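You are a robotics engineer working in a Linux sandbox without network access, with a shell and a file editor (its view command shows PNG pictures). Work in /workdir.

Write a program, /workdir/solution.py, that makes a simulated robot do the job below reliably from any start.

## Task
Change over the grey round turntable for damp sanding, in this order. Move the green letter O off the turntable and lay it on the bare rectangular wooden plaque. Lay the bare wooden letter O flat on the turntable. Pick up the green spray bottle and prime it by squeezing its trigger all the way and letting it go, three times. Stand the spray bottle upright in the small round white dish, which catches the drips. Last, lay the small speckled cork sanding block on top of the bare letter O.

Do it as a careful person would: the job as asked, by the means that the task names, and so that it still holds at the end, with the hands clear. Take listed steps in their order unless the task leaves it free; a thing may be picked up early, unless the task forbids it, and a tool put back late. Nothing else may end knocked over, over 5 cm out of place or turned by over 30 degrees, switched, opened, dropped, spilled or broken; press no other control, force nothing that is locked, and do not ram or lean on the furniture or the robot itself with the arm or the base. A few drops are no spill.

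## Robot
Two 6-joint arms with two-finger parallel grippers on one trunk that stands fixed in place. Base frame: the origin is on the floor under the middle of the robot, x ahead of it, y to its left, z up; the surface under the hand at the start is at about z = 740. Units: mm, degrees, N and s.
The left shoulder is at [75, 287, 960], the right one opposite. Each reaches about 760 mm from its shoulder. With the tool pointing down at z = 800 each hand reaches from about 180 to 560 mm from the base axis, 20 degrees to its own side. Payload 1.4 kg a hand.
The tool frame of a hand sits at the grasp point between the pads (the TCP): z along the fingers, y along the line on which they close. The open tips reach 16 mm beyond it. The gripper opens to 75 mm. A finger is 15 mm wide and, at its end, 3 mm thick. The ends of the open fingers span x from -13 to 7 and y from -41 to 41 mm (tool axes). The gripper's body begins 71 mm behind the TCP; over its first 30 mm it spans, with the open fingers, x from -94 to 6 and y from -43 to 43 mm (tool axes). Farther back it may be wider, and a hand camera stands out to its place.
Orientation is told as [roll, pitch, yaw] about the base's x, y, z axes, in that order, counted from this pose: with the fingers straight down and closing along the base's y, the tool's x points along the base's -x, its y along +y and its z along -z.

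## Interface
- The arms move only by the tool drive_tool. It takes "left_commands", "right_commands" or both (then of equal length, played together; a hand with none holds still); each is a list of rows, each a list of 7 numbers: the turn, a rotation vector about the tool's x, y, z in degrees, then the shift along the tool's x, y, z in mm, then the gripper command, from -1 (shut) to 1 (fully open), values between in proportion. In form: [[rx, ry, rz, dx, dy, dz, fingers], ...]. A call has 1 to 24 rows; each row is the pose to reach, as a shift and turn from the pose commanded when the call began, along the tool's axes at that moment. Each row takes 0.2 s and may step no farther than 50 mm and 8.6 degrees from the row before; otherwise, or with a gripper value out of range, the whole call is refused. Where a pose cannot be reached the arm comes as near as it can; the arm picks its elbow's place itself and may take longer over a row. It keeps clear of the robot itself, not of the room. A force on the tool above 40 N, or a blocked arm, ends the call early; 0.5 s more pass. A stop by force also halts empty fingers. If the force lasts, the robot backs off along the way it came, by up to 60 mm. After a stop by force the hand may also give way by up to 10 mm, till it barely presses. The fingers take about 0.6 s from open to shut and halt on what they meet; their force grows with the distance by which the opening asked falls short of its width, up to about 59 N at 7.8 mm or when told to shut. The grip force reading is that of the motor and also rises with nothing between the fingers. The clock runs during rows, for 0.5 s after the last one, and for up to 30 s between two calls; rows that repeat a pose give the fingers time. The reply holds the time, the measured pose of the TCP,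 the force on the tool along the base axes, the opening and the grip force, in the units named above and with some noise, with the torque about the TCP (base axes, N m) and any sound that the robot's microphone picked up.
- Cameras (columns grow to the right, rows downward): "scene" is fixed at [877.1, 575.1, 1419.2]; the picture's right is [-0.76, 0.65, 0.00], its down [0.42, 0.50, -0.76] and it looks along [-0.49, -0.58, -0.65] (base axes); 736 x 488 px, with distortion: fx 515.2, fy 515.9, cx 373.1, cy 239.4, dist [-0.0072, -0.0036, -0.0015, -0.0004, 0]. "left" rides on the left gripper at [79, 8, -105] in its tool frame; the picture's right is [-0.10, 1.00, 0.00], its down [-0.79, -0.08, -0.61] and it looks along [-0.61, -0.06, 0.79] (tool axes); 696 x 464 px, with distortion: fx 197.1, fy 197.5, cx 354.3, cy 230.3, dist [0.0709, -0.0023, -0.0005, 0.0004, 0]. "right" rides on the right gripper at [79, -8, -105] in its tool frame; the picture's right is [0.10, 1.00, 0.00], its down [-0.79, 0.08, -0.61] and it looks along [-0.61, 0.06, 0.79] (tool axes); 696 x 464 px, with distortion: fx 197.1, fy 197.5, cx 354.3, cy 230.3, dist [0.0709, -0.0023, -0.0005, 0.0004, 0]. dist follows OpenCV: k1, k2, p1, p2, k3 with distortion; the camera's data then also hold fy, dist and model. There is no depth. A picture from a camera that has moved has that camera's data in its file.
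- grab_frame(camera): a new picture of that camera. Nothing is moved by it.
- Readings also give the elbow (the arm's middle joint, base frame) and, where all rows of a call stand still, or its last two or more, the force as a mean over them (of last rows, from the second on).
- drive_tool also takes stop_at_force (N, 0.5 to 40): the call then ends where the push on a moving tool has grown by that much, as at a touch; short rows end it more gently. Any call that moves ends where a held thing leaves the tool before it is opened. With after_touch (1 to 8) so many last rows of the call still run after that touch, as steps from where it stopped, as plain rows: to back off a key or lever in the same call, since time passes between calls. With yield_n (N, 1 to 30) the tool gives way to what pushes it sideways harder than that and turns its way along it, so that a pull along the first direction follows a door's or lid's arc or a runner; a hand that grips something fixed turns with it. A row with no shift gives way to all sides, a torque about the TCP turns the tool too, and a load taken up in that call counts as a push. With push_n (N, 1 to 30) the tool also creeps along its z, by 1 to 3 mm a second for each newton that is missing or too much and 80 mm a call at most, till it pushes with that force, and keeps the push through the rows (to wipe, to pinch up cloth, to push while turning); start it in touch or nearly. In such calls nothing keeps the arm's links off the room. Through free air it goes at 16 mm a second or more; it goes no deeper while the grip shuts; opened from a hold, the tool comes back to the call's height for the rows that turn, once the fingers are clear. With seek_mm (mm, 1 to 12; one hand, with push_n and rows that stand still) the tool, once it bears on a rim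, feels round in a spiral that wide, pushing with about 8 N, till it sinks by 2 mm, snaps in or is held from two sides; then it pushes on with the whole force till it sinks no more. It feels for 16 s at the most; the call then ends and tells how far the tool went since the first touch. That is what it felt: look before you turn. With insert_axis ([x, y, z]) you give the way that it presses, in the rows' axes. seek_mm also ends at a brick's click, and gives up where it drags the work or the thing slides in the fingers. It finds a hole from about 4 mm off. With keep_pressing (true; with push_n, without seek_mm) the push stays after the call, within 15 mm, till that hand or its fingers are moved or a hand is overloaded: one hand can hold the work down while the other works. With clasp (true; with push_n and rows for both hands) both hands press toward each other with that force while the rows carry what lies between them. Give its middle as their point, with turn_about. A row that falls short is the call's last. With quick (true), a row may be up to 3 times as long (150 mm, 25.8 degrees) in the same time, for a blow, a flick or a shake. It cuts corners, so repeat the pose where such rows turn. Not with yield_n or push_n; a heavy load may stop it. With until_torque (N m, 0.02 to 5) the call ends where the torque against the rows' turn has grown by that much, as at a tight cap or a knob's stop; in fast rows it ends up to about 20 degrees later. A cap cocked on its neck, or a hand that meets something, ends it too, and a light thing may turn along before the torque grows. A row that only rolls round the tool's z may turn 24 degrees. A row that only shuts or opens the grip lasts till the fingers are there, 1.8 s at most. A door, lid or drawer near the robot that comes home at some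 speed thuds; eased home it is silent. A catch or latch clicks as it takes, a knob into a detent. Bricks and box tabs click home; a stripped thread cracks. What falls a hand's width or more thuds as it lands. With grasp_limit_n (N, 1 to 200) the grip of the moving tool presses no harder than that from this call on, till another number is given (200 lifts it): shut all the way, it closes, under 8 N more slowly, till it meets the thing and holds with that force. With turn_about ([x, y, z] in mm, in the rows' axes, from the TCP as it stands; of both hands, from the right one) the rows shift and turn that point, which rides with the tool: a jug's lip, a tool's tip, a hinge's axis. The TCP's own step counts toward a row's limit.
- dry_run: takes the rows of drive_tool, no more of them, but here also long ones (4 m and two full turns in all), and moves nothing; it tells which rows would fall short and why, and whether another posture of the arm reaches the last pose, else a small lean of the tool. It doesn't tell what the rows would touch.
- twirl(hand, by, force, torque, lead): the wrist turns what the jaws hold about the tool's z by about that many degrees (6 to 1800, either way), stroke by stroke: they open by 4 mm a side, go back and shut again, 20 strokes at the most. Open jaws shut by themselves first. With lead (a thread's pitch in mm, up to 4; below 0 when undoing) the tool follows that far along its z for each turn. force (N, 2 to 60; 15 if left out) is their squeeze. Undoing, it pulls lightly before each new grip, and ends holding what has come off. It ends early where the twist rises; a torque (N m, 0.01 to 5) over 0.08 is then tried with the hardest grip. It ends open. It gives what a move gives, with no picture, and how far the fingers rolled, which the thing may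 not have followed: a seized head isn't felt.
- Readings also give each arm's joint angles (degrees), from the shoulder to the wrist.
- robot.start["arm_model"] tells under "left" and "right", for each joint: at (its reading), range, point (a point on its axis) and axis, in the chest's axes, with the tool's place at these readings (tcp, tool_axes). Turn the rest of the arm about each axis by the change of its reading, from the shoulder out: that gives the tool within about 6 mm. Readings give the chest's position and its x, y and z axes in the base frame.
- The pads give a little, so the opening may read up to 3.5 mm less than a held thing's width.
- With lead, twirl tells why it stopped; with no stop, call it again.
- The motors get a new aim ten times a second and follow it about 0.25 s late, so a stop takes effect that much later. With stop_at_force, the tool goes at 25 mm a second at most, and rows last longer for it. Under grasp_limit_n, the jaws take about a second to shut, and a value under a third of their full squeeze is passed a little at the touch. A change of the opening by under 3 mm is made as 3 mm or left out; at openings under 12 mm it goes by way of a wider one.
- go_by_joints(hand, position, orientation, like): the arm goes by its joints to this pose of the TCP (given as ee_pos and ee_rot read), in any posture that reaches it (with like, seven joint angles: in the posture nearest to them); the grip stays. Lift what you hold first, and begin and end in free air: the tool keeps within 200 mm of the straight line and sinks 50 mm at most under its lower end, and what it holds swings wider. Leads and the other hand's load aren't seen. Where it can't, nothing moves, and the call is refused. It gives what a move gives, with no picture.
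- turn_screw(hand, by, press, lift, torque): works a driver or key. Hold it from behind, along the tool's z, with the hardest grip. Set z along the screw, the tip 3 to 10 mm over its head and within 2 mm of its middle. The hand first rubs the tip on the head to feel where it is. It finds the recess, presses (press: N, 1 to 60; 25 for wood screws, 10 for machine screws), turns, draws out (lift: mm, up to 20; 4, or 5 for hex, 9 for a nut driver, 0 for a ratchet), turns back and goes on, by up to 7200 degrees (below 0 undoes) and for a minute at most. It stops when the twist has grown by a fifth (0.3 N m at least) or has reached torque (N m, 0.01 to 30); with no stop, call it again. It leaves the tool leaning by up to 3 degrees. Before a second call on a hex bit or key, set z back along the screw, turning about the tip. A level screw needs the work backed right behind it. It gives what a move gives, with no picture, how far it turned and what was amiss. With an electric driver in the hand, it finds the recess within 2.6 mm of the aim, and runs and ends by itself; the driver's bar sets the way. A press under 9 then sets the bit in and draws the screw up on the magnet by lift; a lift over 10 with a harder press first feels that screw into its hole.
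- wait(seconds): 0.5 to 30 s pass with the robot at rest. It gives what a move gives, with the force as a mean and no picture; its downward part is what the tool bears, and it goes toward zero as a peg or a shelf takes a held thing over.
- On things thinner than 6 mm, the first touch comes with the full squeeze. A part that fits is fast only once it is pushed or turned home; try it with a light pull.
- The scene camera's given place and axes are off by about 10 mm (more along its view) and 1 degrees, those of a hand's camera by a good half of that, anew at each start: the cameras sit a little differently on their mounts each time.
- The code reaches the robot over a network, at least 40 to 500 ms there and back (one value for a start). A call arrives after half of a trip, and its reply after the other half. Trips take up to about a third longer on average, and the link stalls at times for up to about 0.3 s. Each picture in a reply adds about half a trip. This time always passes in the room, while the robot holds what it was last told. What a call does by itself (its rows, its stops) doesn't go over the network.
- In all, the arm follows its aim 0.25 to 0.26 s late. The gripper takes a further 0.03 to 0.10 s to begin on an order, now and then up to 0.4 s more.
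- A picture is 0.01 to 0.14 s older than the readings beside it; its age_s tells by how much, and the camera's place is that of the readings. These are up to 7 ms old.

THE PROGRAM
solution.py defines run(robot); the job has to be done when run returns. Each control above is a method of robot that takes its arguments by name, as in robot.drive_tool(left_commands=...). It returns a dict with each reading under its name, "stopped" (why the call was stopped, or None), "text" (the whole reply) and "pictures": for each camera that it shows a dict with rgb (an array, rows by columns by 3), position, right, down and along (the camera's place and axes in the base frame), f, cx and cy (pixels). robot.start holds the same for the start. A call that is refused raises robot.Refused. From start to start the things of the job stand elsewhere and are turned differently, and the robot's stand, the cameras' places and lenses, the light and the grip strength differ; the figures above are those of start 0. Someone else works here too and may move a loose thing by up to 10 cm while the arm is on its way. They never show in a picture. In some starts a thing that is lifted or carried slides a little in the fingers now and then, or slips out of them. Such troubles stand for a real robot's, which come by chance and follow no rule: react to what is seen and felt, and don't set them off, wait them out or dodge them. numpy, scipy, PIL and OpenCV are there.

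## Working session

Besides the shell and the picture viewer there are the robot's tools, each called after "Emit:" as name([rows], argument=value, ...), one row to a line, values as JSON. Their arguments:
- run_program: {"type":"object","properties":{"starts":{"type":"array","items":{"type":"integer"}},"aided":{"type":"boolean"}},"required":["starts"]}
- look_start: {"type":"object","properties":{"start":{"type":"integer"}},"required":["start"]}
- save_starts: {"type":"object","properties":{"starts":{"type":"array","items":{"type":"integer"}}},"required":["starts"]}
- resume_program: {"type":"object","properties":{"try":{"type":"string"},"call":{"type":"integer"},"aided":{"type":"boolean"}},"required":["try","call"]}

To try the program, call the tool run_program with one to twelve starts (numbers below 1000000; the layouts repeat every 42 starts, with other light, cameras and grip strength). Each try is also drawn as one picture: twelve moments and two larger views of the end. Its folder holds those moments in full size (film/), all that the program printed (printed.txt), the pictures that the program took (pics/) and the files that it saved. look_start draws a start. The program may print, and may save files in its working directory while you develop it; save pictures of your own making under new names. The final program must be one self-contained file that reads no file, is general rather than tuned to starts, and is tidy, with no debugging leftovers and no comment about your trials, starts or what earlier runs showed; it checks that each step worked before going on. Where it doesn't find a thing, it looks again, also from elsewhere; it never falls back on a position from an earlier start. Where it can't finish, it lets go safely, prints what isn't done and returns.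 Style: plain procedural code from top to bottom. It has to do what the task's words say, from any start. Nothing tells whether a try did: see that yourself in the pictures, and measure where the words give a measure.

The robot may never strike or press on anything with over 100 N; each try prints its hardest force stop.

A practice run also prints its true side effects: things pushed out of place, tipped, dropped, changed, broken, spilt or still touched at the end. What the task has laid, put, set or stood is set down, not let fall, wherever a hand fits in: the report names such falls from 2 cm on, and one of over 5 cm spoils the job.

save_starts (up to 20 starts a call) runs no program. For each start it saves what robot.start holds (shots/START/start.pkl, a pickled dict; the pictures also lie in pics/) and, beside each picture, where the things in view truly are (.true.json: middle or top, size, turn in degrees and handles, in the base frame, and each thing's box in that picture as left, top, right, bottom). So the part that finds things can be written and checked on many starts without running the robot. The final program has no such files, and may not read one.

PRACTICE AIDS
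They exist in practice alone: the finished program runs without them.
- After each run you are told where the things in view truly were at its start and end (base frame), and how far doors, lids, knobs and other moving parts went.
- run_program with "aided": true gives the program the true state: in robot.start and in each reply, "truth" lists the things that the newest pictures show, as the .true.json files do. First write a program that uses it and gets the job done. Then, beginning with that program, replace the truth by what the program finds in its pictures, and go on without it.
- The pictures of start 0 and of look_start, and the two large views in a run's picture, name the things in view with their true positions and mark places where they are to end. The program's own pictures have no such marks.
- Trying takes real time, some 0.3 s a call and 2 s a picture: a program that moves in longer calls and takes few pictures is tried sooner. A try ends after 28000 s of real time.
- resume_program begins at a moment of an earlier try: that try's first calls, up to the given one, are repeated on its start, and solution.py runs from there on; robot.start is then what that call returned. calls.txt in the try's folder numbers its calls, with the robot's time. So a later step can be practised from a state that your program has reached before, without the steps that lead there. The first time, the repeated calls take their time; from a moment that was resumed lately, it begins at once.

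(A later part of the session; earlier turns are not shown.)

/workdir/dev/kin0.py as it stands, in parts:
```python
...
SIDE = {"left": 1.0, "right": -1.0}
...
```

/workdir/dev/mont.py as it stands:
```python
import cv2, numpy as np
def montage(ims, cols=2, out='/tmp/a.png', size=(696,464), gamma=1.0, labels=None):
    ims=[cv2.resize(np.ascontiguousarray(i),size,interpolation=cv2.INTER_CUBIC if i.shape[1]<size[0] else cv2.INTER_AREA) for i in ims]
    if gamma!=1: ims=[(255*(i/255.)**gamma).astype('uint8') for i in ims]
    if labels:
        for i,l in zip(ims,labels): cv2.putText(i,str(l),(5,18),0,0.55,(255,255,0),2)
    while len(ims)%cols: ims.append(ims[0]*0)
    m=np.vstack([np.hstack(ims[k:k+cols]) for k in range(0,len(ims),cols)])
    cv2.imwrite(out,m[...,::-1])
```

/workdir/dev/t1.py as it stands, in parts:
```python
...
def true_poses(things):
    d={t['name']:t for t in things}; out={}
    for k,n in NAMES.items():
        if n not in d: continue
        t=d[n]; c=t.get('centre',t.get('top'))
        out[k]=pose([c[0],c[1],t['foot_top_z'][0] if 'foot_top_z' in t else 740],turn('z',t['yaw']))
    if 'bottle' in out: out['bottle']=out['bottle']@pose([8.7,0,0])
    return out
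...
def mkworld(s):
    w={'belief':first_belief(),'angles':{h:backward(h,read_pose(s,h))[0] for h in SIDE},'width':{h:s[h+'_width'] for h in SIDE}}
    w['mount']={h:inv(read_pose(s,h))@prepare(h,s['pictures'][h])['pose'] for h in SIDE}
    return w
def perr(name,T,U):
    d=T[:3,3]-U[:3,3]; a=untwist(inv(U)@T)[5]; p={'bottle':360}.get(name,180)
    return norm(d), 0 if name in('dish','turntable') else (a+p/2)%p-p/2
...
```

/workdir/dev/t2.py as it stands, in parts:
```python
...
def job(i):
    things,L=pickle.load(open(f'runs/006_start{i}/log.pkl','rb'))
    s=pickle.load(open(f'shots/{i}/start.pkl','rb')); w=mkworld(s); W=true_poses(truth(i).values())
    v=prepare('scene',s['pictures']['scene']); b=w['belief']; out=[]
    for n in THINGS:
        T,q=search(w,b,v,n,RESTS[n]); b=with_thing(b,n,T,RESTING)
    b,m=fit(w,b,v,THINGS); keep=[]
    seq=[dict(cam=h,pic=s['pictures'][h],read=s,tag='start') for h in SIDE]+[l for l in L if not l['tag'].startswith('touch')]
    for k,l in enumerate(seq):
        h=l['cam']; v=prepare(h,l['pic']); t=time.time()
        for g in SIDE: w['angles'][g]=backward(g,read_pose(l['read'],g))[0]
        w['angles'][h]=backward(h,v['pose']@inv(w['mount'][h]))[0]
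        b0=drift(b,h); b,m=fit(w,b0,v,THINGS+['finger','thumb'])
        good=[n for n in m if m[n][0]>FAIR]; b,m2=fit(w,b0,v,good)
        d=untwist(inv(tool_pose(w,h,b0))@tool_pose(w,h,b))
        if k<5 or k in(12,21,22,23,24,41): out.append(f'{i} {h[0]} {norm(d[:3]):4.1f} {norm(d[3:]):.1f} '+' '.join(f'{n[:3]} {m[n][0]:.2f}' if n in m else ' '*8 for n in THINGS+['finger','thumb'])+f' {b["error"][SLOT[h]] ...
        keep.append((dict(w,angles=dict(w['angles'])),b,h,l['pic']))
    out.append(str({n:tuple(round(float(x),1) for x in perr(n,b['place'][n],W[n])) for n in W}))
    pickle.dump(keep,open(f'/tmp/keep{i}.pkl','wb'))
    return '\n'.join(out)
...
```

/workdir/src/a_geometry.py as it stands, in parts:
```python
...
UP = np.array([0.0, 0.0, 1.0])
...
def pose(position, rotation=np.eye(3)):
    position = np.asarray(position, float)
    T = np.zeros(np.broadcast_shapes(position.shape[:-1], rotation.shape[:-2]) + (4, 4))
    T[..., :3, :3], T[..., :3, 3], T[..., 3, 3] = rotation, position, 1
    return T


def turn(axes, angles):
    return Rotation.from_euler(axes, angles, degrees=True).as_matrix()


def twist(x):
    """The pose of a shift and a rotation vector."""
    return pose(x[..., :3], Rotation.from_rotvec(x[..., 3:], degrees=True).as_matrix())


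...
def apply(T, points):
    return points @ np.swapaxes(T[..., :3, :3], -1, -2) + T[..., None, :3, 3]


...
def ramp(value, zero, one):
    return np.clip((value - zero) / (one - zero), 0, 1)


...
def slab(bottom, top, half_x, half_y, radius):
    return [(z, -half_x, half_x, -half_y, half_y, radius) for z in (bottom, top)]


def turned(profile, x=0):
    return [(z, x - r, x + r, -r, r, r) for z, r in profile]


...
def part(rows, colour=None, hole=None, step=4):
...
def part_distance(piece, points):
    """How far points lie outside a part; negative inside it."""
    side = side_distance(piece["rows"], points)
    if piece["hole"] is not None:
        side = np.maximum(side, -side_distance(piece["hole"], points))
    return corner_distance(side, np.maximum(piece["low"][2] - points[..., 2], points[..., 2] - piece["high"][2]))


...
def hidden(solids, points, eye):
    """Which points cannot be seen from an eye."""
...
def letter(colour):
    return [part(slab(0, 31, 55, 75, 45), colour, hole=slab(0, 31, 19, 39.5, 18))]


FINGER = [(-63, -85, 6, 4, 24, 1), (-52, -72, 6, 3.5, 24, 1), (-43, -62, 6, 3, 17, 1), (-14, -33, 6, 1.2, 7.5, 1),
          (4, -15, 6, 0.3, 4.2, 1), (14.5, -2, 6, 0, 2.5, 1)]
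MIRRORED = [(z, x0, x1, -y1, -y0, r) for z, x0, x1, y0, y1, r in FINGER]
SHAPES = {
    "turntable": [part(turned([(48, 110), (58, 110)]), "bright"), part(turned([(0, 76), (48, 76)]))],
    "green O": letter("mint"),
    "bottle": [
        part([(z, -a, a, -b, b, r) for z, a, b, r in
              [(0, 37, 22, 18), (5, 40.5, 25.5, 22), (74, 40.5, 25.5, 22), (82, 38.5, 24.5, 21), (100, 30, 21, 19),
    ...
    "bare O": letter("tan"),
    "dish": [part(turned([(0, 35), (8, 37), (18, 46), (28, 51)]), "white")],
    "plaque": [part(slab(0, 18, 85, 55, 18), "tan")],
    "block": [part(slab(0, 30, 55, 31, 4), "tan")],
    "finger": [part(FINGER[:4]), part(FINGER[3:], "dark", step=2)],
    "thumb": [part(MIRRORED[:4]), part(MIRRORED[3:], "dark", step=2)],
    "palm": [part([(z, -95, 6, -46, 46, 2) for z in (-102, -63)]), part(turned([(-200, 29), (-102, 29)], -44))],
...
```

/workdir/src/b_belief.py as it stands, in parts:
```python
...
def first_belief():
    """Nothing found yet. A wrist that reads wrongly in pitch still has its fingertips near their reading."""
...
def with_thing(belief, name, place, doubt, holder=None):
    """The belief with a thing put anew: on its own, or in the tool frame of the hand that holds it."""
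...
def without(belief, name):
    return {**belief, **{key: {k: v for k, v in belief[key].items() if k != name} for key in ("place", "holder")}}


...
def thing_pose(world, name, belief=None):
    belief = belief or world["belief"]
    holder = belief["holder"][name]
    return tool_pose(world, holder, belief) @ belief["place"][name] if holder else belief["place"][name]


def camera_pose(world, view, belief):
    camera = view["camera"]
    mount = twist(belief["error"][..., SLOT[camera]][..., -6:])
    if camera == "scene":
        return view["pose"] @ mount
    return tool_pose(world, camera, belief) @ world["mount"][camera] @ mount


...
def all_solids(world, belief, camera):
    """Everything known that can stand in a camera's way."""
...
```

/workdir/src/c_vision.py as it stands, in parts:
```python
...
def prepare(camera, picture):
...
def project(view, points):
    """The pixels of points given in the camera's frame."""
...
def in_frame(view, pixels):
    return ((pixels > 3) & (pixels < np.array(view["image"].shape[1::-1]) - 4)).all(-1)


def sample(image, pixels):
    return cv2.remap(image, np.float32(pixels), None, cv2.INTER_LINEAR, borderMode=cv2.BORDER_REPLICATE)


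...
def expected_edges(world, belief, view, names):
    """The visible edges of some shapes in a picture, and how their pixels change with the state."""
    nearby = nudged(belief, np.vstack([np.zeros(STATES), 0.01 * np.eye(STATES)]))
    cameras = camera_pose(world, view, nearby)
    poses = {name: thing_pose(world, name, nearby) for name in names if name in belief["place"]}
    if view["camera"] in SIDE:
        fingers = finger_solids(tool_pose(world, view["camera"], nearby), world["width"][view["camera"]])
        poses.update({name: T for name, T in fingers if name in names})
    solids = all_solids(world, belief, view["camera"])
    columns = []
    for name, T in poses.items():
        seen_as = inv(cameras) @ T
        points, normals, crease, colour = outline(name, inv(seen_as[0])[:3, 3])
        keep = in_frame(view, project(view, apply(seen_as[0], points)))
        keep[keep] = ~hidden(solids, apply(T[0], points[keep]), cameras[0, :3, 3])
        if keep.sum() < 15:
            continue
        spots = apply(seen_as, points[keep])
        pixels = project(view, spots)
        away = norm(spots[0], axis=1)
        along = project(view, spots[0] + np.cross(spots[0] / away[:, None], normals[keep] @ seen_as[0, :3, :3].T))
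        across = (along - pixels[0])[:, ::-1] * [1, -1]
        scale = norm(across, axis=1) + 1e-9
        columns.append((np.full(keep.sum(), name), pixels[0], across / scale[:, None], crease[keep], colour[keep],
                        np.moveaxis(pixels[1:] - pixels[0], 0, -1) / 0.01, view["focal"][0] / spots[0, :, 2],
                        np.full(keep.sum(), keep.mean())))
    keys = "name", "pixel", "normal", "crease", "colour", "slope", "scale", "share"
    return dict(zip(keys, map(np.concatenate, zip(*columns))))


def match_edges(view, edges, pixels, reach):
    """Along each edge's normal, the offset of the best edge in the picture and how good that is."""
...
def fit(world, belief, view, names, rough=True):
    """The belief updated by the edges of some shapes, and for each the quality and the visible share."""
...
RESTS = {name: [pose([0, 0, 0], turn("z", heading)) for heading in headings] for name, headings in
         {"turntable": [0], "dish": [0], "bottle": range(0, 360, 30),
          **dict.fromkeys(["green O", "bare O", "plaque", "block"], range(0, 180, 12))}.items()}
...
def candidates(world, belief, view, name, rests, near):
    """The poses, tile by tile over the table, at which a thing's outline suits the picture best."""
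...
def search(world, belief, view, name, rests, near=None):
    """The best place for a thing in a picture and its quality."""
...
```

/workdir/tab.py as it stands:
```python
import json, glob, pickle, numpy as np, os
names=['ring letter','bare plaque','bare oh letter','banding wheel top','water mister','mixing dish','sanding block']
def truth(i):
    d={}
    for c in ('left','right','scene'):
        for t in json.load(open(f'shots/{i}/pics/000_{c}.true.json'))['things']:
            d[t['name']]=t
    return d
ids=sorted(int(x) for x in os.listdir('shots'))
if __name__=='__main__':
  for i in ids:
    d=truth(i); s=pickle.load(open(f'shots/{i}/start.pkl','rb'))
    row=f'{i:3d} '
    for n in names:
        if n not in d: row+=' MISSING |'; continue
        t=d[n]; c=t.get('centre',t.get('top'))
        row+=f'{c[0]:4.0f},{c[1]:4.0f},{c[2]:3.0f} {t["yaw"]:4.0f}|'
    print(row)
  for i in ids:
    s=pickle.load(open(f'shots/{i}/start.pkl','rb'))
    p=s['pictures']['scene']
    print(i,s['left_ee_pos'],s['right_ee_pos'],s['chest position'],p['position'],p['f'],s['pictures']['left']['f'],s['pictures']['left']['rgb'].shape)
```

View /tmp/a.png

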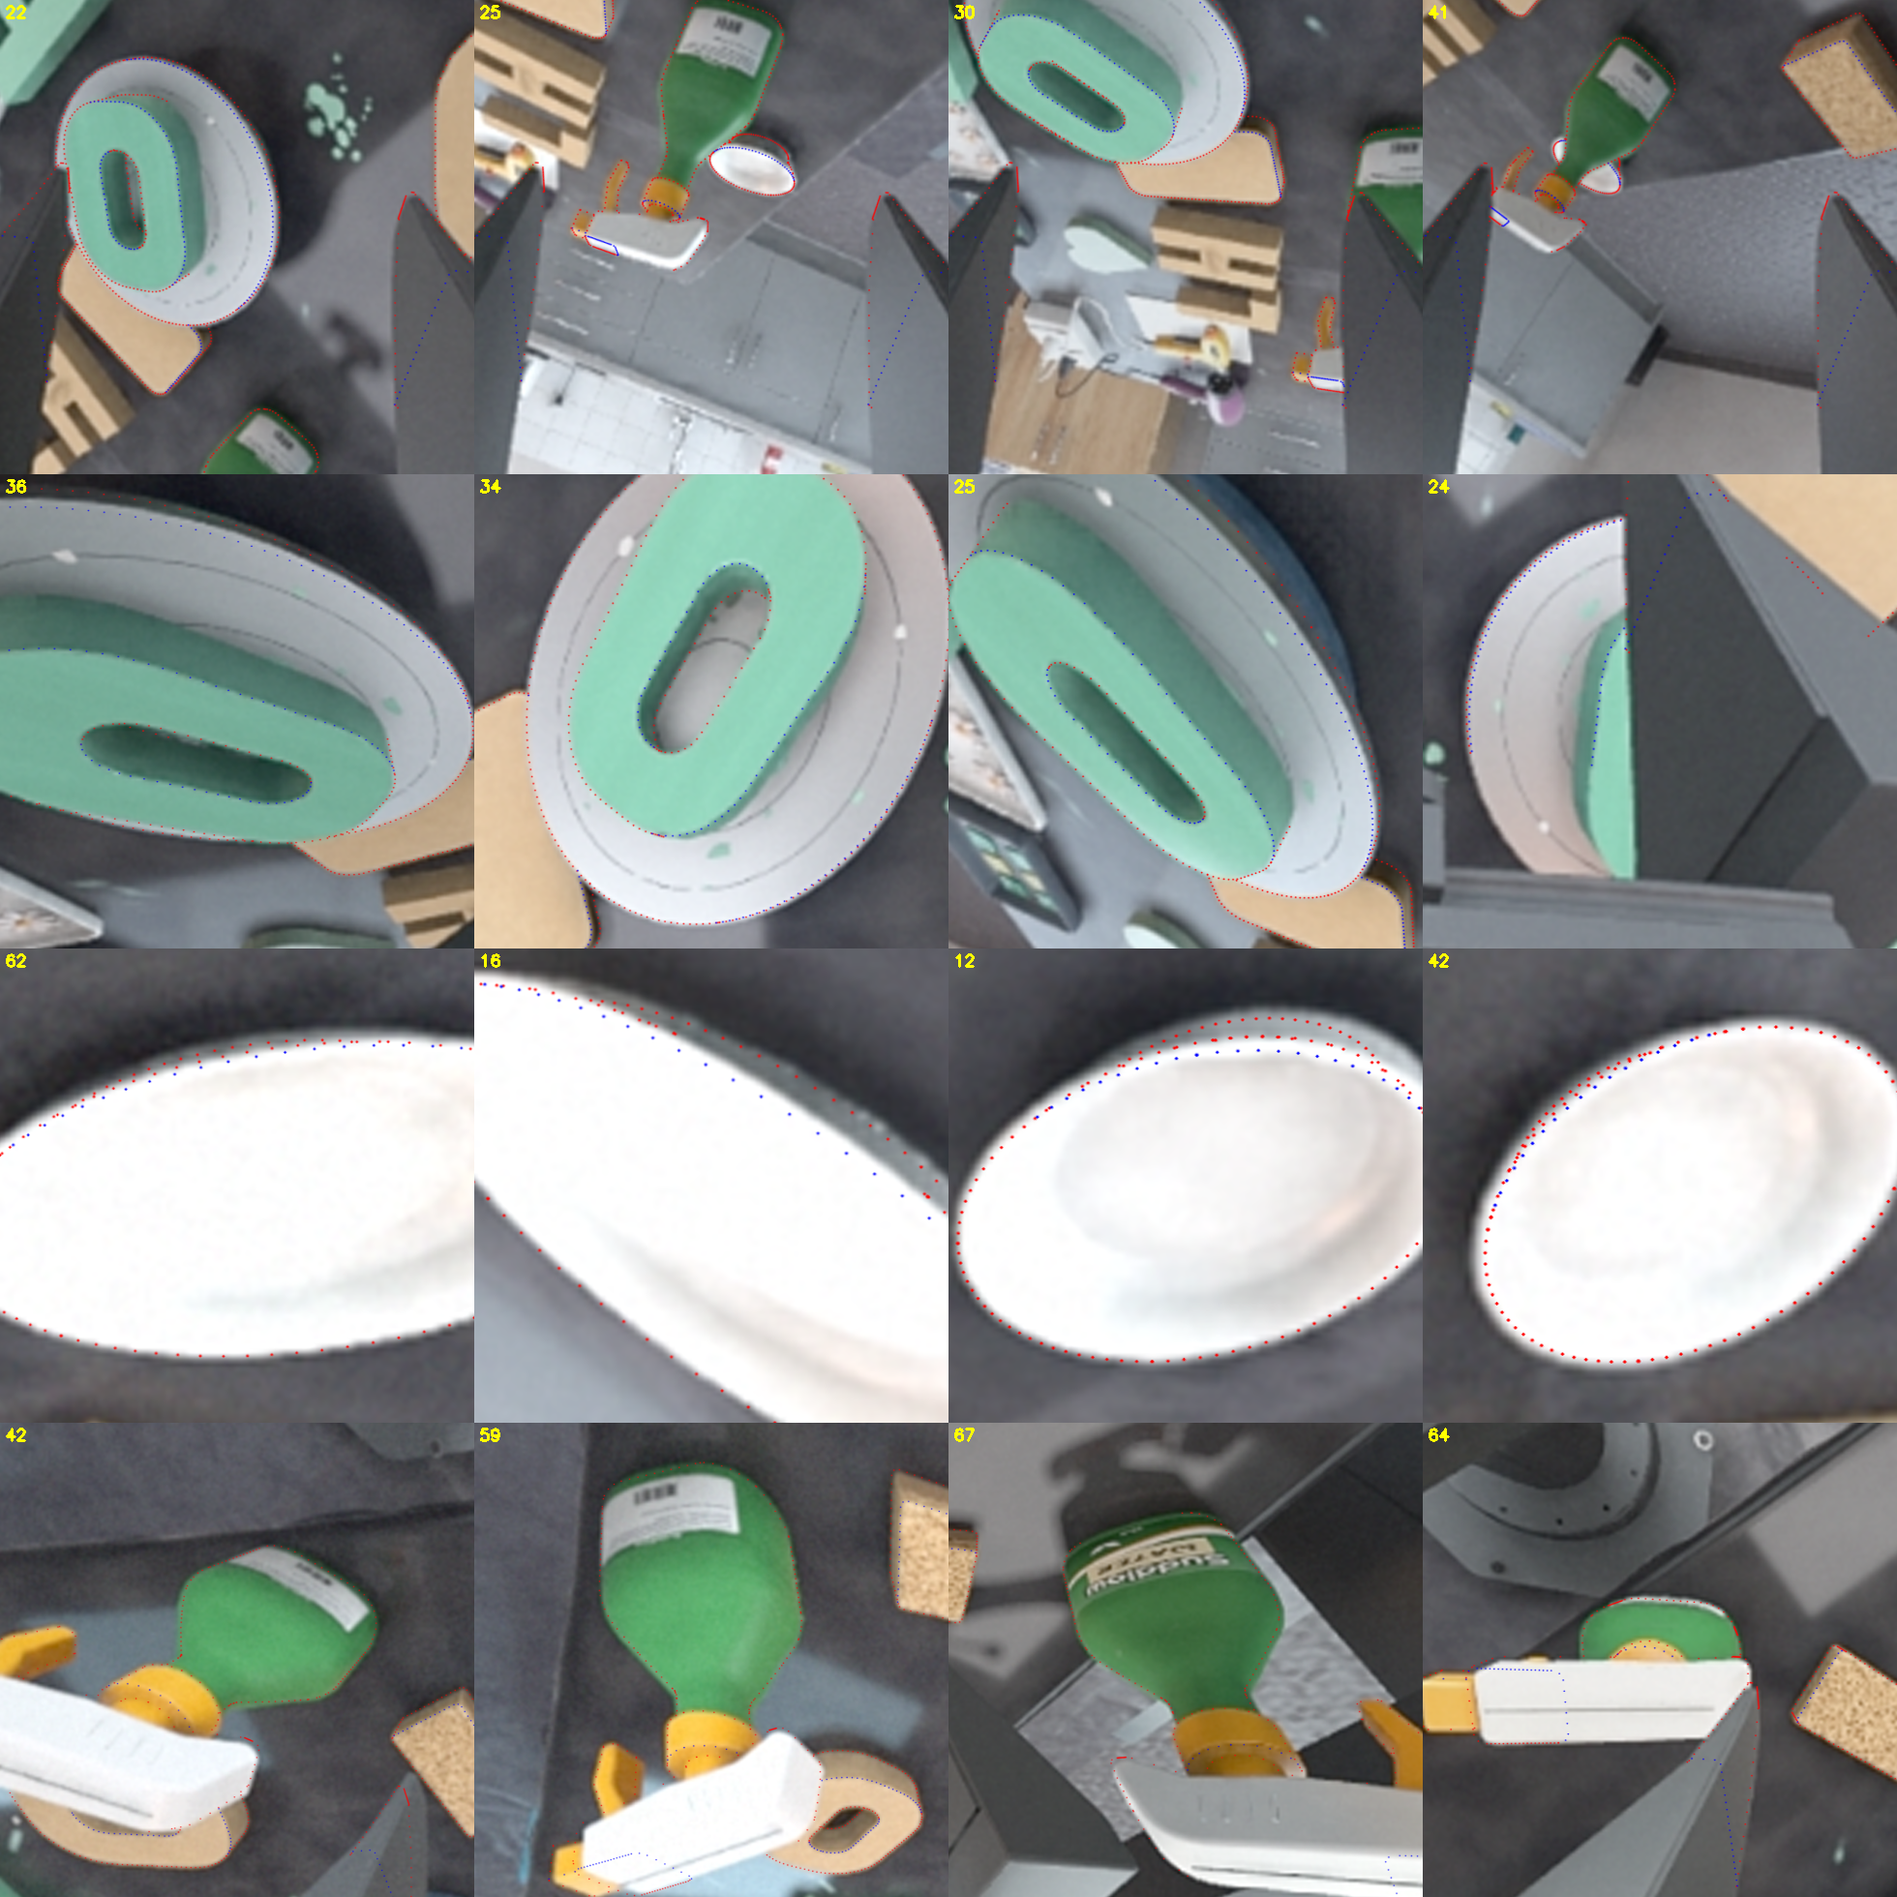

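```bash
cd /workdir; cat > dev/t3.py <<'E'
import sys; sys.path.insert(0,'dev')
from t2 import *
import t1, json
from scipy.optimize import least_squares
def calib(i):
    """batch calibration without fingers"""
    K=pickle.load(open(f'/tmp/keep{i}.pkl','rb')); b=first_belief(); e=K[-1][1]
    W=true_poses(truth(i).values()); b['error']=e['error'].copy()
    for n in THINGS: b=with_thing(b,n,e['place'][n],[3,3,.3,.2,.2,2])
    b['cov'][6:36,6:36]*=3
    out=[]
    for rnd in range(2):
      for w,_,h,pic in K[2:]:
        v=prepare(h,pic); c=b['cov'].copy(); c[SLOT[h],SLOT[h]]+=np.diag(np.square(ARM_DRIFT))*0.3; b={**b,'cov':c}
        b,m=fit(w,b,v,['green O','bare O','plaque','block','bottle','turntable','dish'],rough=False)
        if rnd: out.append((w,b,h,pic))
    pickle.dump(out,open(f'/tmp/cal{i}.pkl','wb'))
    return [(i,h,b['error'][SLOT[h]][9:],np.sqrt(np.diag(b['cov']))[SLOT[h]][9:]) for h in SIDE]
if __name__=='__main__':
    from multiprocessing import Pool
    for l in Pool(2).imap(calib,(0,1,8,11)):
        for x in l: print(*x)
E
cat > dev/t4.py <<'E'
import sys; sys.path.insert(0,'dev')
from t2 import *
C={i:pickle.load(open(f'/tmp/cal{i}.pkl','rb')) for i in (0,1,8,11)}
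def tune(name):
    V=[]
    for i in C:
        for w,b,h,pic in C[i]:
            d=norm(camera_pose(w,{'camera':h},b)[:3,3]-b['place'][name][:3,3])
            V.append((d,w,b,h,pic))
    V=[(w,b,prepare(h,pic)) for d,w,b,h,pic in sorted(V,key=lambda x:x[0])[:70:2]]
    mk,x,st={'dish':(lambda p:[part(turned([(0,p[0]),(8,p[1]),(18,p[2]),(p[3]-3,p[4]),(p[3],p[5])]),'white')],[35,38,46,28,52,52],1.5),
      'turntable':(lambda p:[part(turned([(p[0],p[1]),(58,p[2])]),'bright'),part(turned([(0,76),(48,76)]))],[48,110,110],1.5),
      'green O':(lambda p:[part(slab(0,p[0],p[1],p[2],p[3]),'mint',hole=slab(0,p[0],p[4],p[5],p[4]-p[6]))],[31,55,75,45,19,39.5,1],0.8),
      'bare O':(lambda p:[part(slab(0,p[0],p[1],p[2],p[3]),'tan',hole=slab(0,p[0],p[4],p[5],p[4]-p[6]))],[31,55,75,45,19,39.5,1],0.8)}[name]
    def val(p):
        SHAPES[name]=mk(p); s=[]
        for w,b,v in V:
            e=expected_edges(w,b,v,[name])
            if not e: continue
            o,q=match_edges(v,e,e['pixel'],3); s.append((q*np.exp(-0.5*(o/0.7)**2)).sum()/np.where(e['crease'],.6,1).sum())
        return np.mean(s)
    x=np.array(x,float); f=f0=val(x)
    for st in (st,st,st/2,st/3):
        for k in range(len(x)):
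            for d in (st,-st):
                y=x.copy(); y[k]+=d
                if 'O' in name and y[6]<0: continue
                g=val(y)
                if g>f: x,f=y,g; break
    return name,x,round(f0,3),round(f,3)
if __name__=='__main__':
    from multiprocessing import Pool
    for l in Pool(2).imap(tune,('dish','turntable','green O','bare O')): print(*l)
E
export OMP_NUM_THREADS=1; time python dev/t3.py; time python dev/t4.py
```

```text
0 left [-4.5  0.6 -3.5  0.1  0.4 -1. ] [1.7 0.2 0.3 0.  0.5 0.6]
0 right [-3.5  6.  -2.  -0.8 -0.7  0.2] [1.7 0.2 0.3 0.  0.5 0.6]
1 left [ 1.4 -2.3  3.6 -0.5  0.5 -0.2] [1.7 0.2 0.3 0.  0.5 0.6]
1 right [  4.5   2.8 -11.1  -0.2   0.4  -0.5] [1.8 0.2 0.2 0.  0.5 0.6]
8 left [-2.8  0.5 -5.1 -0.4 -0.  -0.4] [1.8 0.2 0.2 0.  0.5 0.6]
8 right [ 1.2 -4.  -3.8 -0.1  0.3  0.2] [1.8 0.2 0.3 0.  0.5 0.6]
11 left [ 1.4  2.9 -0.2 -0.4  0.3  0.1] [1.7 0.2 0.2 0.  0.5 0.6]
11 right [ 1.2  1.9 -3.9 -0.2  0.2 -0.3] [1.8 0.2 0.2 0.  0.5 0.6]
dish [32.2 40.2 42.2 26.5 49.  52. ] 0.485 0.643
turntable [ 49.2 110.5 110. ] 0.449 0.463
green O [31.  55.3 74.7 45.8 18.6 39.5  0.6] 0.507 0.517
bare O [31.  55.  75.  45.8 19.  39.8  1.4] 0.636 0.647
real	0m15.373s
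user	0m28.908s
sys	0m0.571s

real	0m18.800s
user	0m33.352s
sys	0m1.122s
```

```bash
cd /workdir; cat > dev/t5.py <<'E'
import sys; sys.path.insert(0,'dev')
from t2 import *
import json
from scipy.optimize import least_squares
C={i:pickle.load(open(f'/tmp/cal{i}.pkl','rb')) for i in (0,1,8,11)}
A=[]
for i in C:
    for h in SIDE:
        L=[x for x in C[i] if x[2]==h]; w,b,_,pic=L[-1]
        im=np.percentile(np.array([x[3]['rgb'] for x in L],'float32'),80,axis=0)
        A.append([w,b,h,dict(pic,rgb=im),75.,(i,h)])
for f,h,wd in (('053_left','left',26.3),('054_right','right',45.1)):
    a=next(x for x in A if x[5]==(0,h)); A.append([a[0],a[1],h,dict(a[3],rgb=cv2.imread(f'runs/007_start0/pics/{f}.png')[...,::-1]),wd,(0,h)])
keys=sorted({a[5] for a in A}); Z=np.array([-43,-28,-14,-2,8,15.])
p0=np.r_[[-62,-47,-33,-21,-10,0],[3,2,1.2,.6,.2,0],[17,12,7.5,5.5,3.6,2.5],15.]
def curves(p,wd):
    z=np.linspace(-40,13,30); ZZ=np.r_[Z[:-1],p[18]]; z=np.linspace(-40,p[18],30); out=[]
    for s in (1,-1):
        out.append(np.c_[np.interp(z,ZZ,p[:6]),s*(wd/2+np.interp(z,ZZ,p[6:12])),z])
        out.append(np.c_[6+0*z,s*(wd/2+np.interp(z,ZZ,p[12:18])),z])
    return out
def pix(x,a):
    k=keys.index(a[5]); m=x[19+6*k:25+6*k]; h=a[2]
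    M=pose([-44,0,0])@pose([0,0,0],turn('z',m[3]))@pose([44,0,0])@a[0]['mount'][h]@twist(a[1]['error'][SLOT[h]][9:])@pose(m[:3])
    return [project(a[6],apply(inv(M),c)) for c in curves(x,a[4])]
for a in A: a.append(prepare(a[2],a[3]))
x=np.r_[p0,np.zeros(6*len(keys))]
for reach in (5,4,3,2):
    O=[]
    for a in A:
        o=[]
        for j,u in enumerate(pix(x,a)):
            t=np.gradient(u,axis=0); n=t[:,::-1]*[1,-1]/norm(t,axis=1,keepdims=True)
            mid=(pix(x,a)[j^1]-u); n*=-np.sign((n*mid).sum(1).sum())
            s=np.arange(-reach,reach+.01,.25); g=a[6]['image'].mean(2)
            d=sample(g,u[:,None]+(s[:,None]+.5)*n[:,None])-sample(g,u[:,None]+(s[:,None]-.5)*n[:,None])
            o.append((u+s[d.argmax(1)][:,None]*n,n,np.clip(d.max(1)/0.03,0,1)))
        O.append(o)
    def res(x):
        r=[((u-o[0])*o[1]).sum(1)*o[2] for a,os in zip(A,O) for u,o in zip(pix(x,a),os)]
        m=x[19:].reshape(-1,6)
        return np.r_[np.concatenate(r)/0.5/3,(x[:19]-p0)/np.r_[[4]*6,[1.5,1,.7,.4,.3,.2],[3]*5,.5,1],(m/[.7,.7,1,1,1,1]).ravel()]
    s=least_squares(res,x,loss='soft_l1'); x=s.x; print(np.sqrt(np.mean((s.fun[:-70]*1.5)**2)))
print(x[:18].reshape(3,6),x[18]); print(keys); print(x[19:].reshape(-1,6)[:,:4])
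ims=[]
for a in A[1:10:3]+A[8:]+A[2:3]:
    im=cv2.resize(np.uint8(255*(a[3]['rgb']/255)**0.7),None,fx=5,fy=5,interpolation=cv2.INTER_CUBIC); U=np.concatenate(pix(x,a))
    for p in U: cv2.circle(im,tuple(int(v) for v in np.round(((p+.5)*5-.5)*16)),20,(255,0,0),-1,cv2.LINE_AA,4)
    ims.append(cv2.getRectSubPix(im,(1300,650),tuple(map(float,U.mean(0)*5))))
montage(ims,2,size=(900,450))
E
export OMP_NUM_THREADS=1; time python dev/t5.py
```

```text
0.8375707028103074
0.5320485172457702
0.4193706602100492
0.34580649209439357
[[-59.8 -44.  -29.9 -20.3 -10.5   2.7]
 [  3.8   2.2   1.1   0.5   0.1   0.1]
 [ 20.   13.7   7.8   5.6   3.9   2.1]] 14.015862682955504
[(0, 'left'), (0, 'right'), (1, 'left'), (1, 'right'), (8, 'left'), (8, 'right'), (11, 'left'), (11, 'right')]
[[ 2.8  1.  -2.6  1.5]
 [-0.4 -0.4  1.4  0.1]
 [-0.6 -0.2  0.9  0.2]
 [-0.3 -0.1  0.9 -0.1]
 [-0.3  0.5  1.5 -0. ]
 [-0.8  0.6  0.   0.1]
 [ 0.4  0.6 -0.5 -0.2]
 [-0.3  0.3  1.5  0.3]]
real	0m7.692s
user	0m7.372s
sys	0m0.356s
```

View /tmp/a.png

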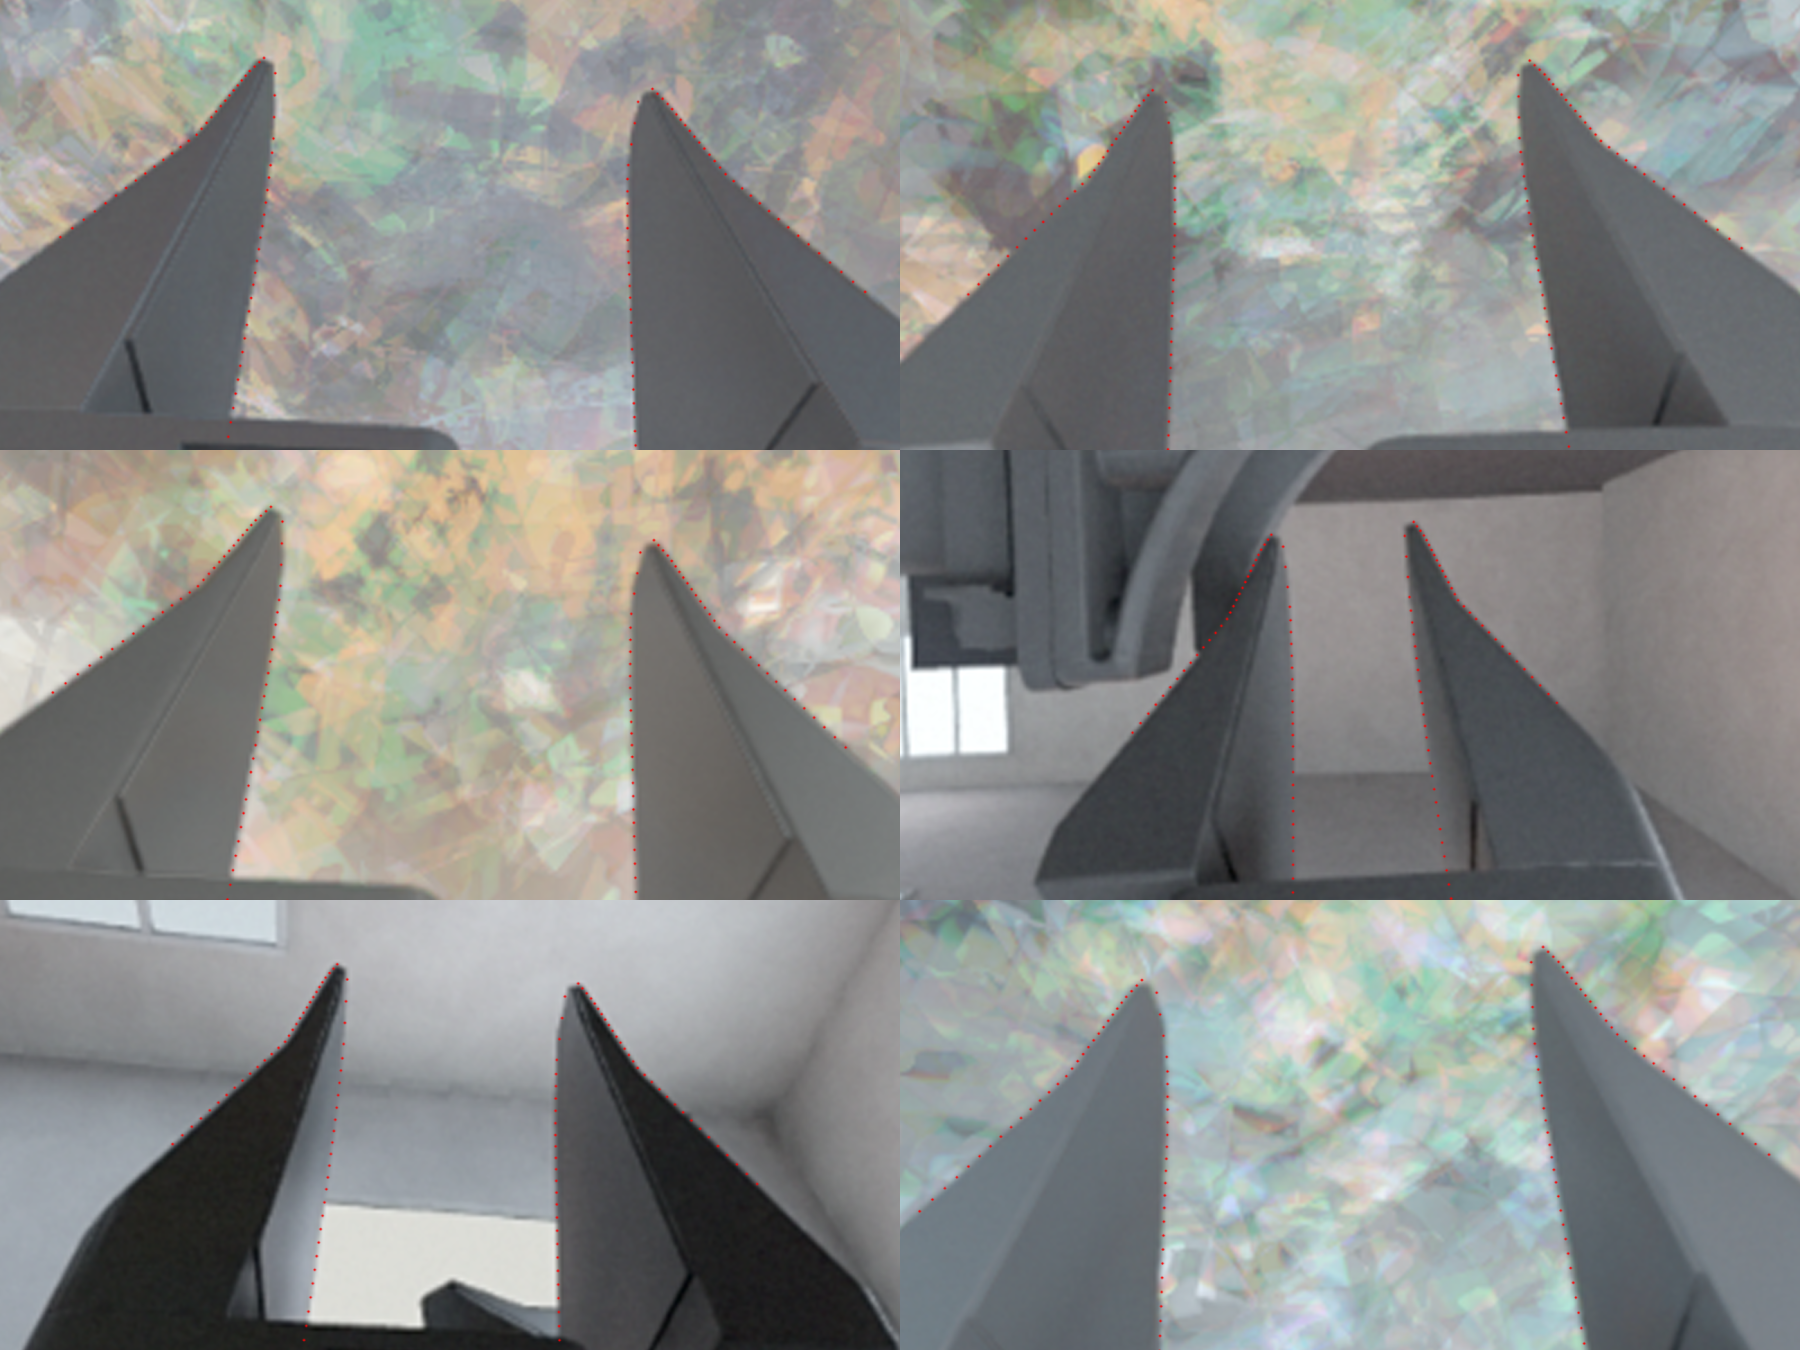

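```bash
cd /workdir; python - <<'E'
s=open('src/a_geometry.py').read()
a=s.index('FINGER = ['); b=s.index('MIRRORED')
s=s[:a]+'''FINGER = [(z, x, 6, inner, outer, 0.1) for z, x, inner, outer in
          [(-63, -83, 4, 24), (-52, -70, 4, 24), (-43, -60, 3.8, 20), (-28, -44, 2.2, 13.7), (-14, -30, 1.1, 7.8),
           (-2, -20.3, 0.5, 5.6), (8, -10.5, 0.1, 3.9), (14, 2.7, 0.1, 2.1)]]
'''+s[b:]
s=s.replace('[part(FINGER[:4]), part(FINGER[3:], "dark", step=2)]','[part(FINGER[:3]), part(FINGER[2:], "dark", step=2)]').replace('[part(MIRRORED[:4]), part(MIRRORED[3:], "dark", step=2)]','[part(MIRRORED[:3]), part(MIRRORED[2:], "dark", step=2)]')
s=s.replace('[(0, 35), (8, 37), (18, 46), (28, 51)]','[(0, 34), (8, 40), (18, 43), (24, 50), (27, 52)]').replace('turned([(48, 110), (58, 110)])','turned([(49, 110), (58, 110)])').replace('turned([(0, 76), (48, 76)])','turned([(0, 76), (49, 76)])')
s=s.replace('slab(0, 31, 55, 75, 45), colour, hole=slab(0, 31, 19, 39.5, 18)','slab(0, 31, 55, 75, 45.5), colour, hole=slab(0, 31, 19, 39.5, 18)')
open('src/a_geometry.py','w').write(s)
s=open('src/c_vision.py').read()
s=s.replace('''        keep = in_frame(view, project(view, apply(seen_as[0], points)))
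''','''        keep = in_frame(view, project(view, apply(seen_as[0], points))) & ~(crease & (colour == "dark"))
''')
open('src/c_vision.py','w').write(s)
E
cat > dev/t6.py <<'E'
import sys; sys.path.insert(0,'dev')
from t2 import *
def face(w,b,v,n):
    pc=SHAPES[n][0]; g=np.moveaxis(np.mgrid[-90:91:4,-90:91:4,:1],0,-1).reshape(-1,3)+[0,0,pc['high'][2]]
    g=g[part_distance(pc,g-8*UP)<-6]; C=camera_pose(w,v,b); P=apply(thing_pose(w,n,b),g); u=project(v,apply(inv(C),P))
    u=u[in_frame(v,u)&~hidden(all_solids(w,b,v['camera']),P,C[:3,3])][None]
    if u.shape[1]<20: return 0,0,0
    d=norm(C[:3,3]-P.mean(0))/v['focal'][0]
    g=v['image']; sm=cv2.GaussianBlur(g,(0,0),max(1.2,2.5/d)); a=sample(g,u)[0]; s=sample(sm,u)[0]
    rough=np.median(np.abs(a-s).mean(1))/s.mean()
    even=(norm(s-np.median(s,0),axis=1)<0.12*norm(np.median(s,0))).mean()
    return rough*100,even,d
def test(w,b,v,W,tag):
    out=[]
    for n in ('plaque','block'):
        b0=without(without(b,'block'),n)
        for T in candidates(w,b0,v,n,RESTS[n],None):
            tr,m=fit(w,with_thing(b0,n,T,RESTING),v,[n],rough=False); q,sh=m.get(n,(0,0)); q*=ramp(sh,0,0.5); T=tr['place'][n]
            e=perr(n,T,W[n])
            if q>0.36: out.append((tag,n,e[0]<60 and abs(e[1])<15,q,*face(w,tr,v,n)))
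    return out
def job(i):
    if i>=100:
        i-=100; W=true_poses(truth(i).values())
        return [x for w,b,h,pic in pickle.load(open(f'/tmp/cal{i}.pkl','rb'))[::3] for x in test(w,b,prepare(h,pic),W,'hand')]
    s=pickle.load(open(f'shots/{i}/start.pkl','rb')); w=mkworld(s); W=true_poses(truth(i).values())
    v=prepare('scene',s['pictures']['scene']); b=w['belief']
    for n in ('turntable','bottle','bare O','plaque'):
        T,q=search(w,b,v,n,RESTS[n],W[n][:3,3] if n in W else None)
        if T is not None: b=with_thing(b,n,T,RESTING)
    return test(w,b,v,W,'scene')
if __name__=='__main__':
    from multiprocessing import Pool
    R=sum(Pool(2).map(job,[100,101,108,111]+ids,1),[]); pickle.dump(R,open('/tmp/face.pkl','wb'))
    im=np.full((900,1800,3),255,'uint8')
    for tag,n,ok,q,r,e,d in R:
        x=(r/8 if n=='block' else e); o=900*(n=='block')
        cv2.circle(im,(int(o+30+820*min(x,1)),int(880-850*q)),4,(0,150,0) if ok else (0,0,255),-1 if tag=='scene' else 1)
    for k in range(11): cv2.putText(im,f'{k/10}',(0,int(880-85*k)),0,.5,0); cv2.putText(im,f'{k/10}',(30+82*k,895),0,.5,0); cv2.putText(im,f'{k*.8:.1f}',(930+82*k,895),0,.5,0)
    cv2.imwrite('/tmp/a.png',im)
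E
export OMP_NUM_THREADS=1; time python dev/t6.py
```

```text
real	2m33.291s
user	5m3.457s
sys	0m0.441s
```

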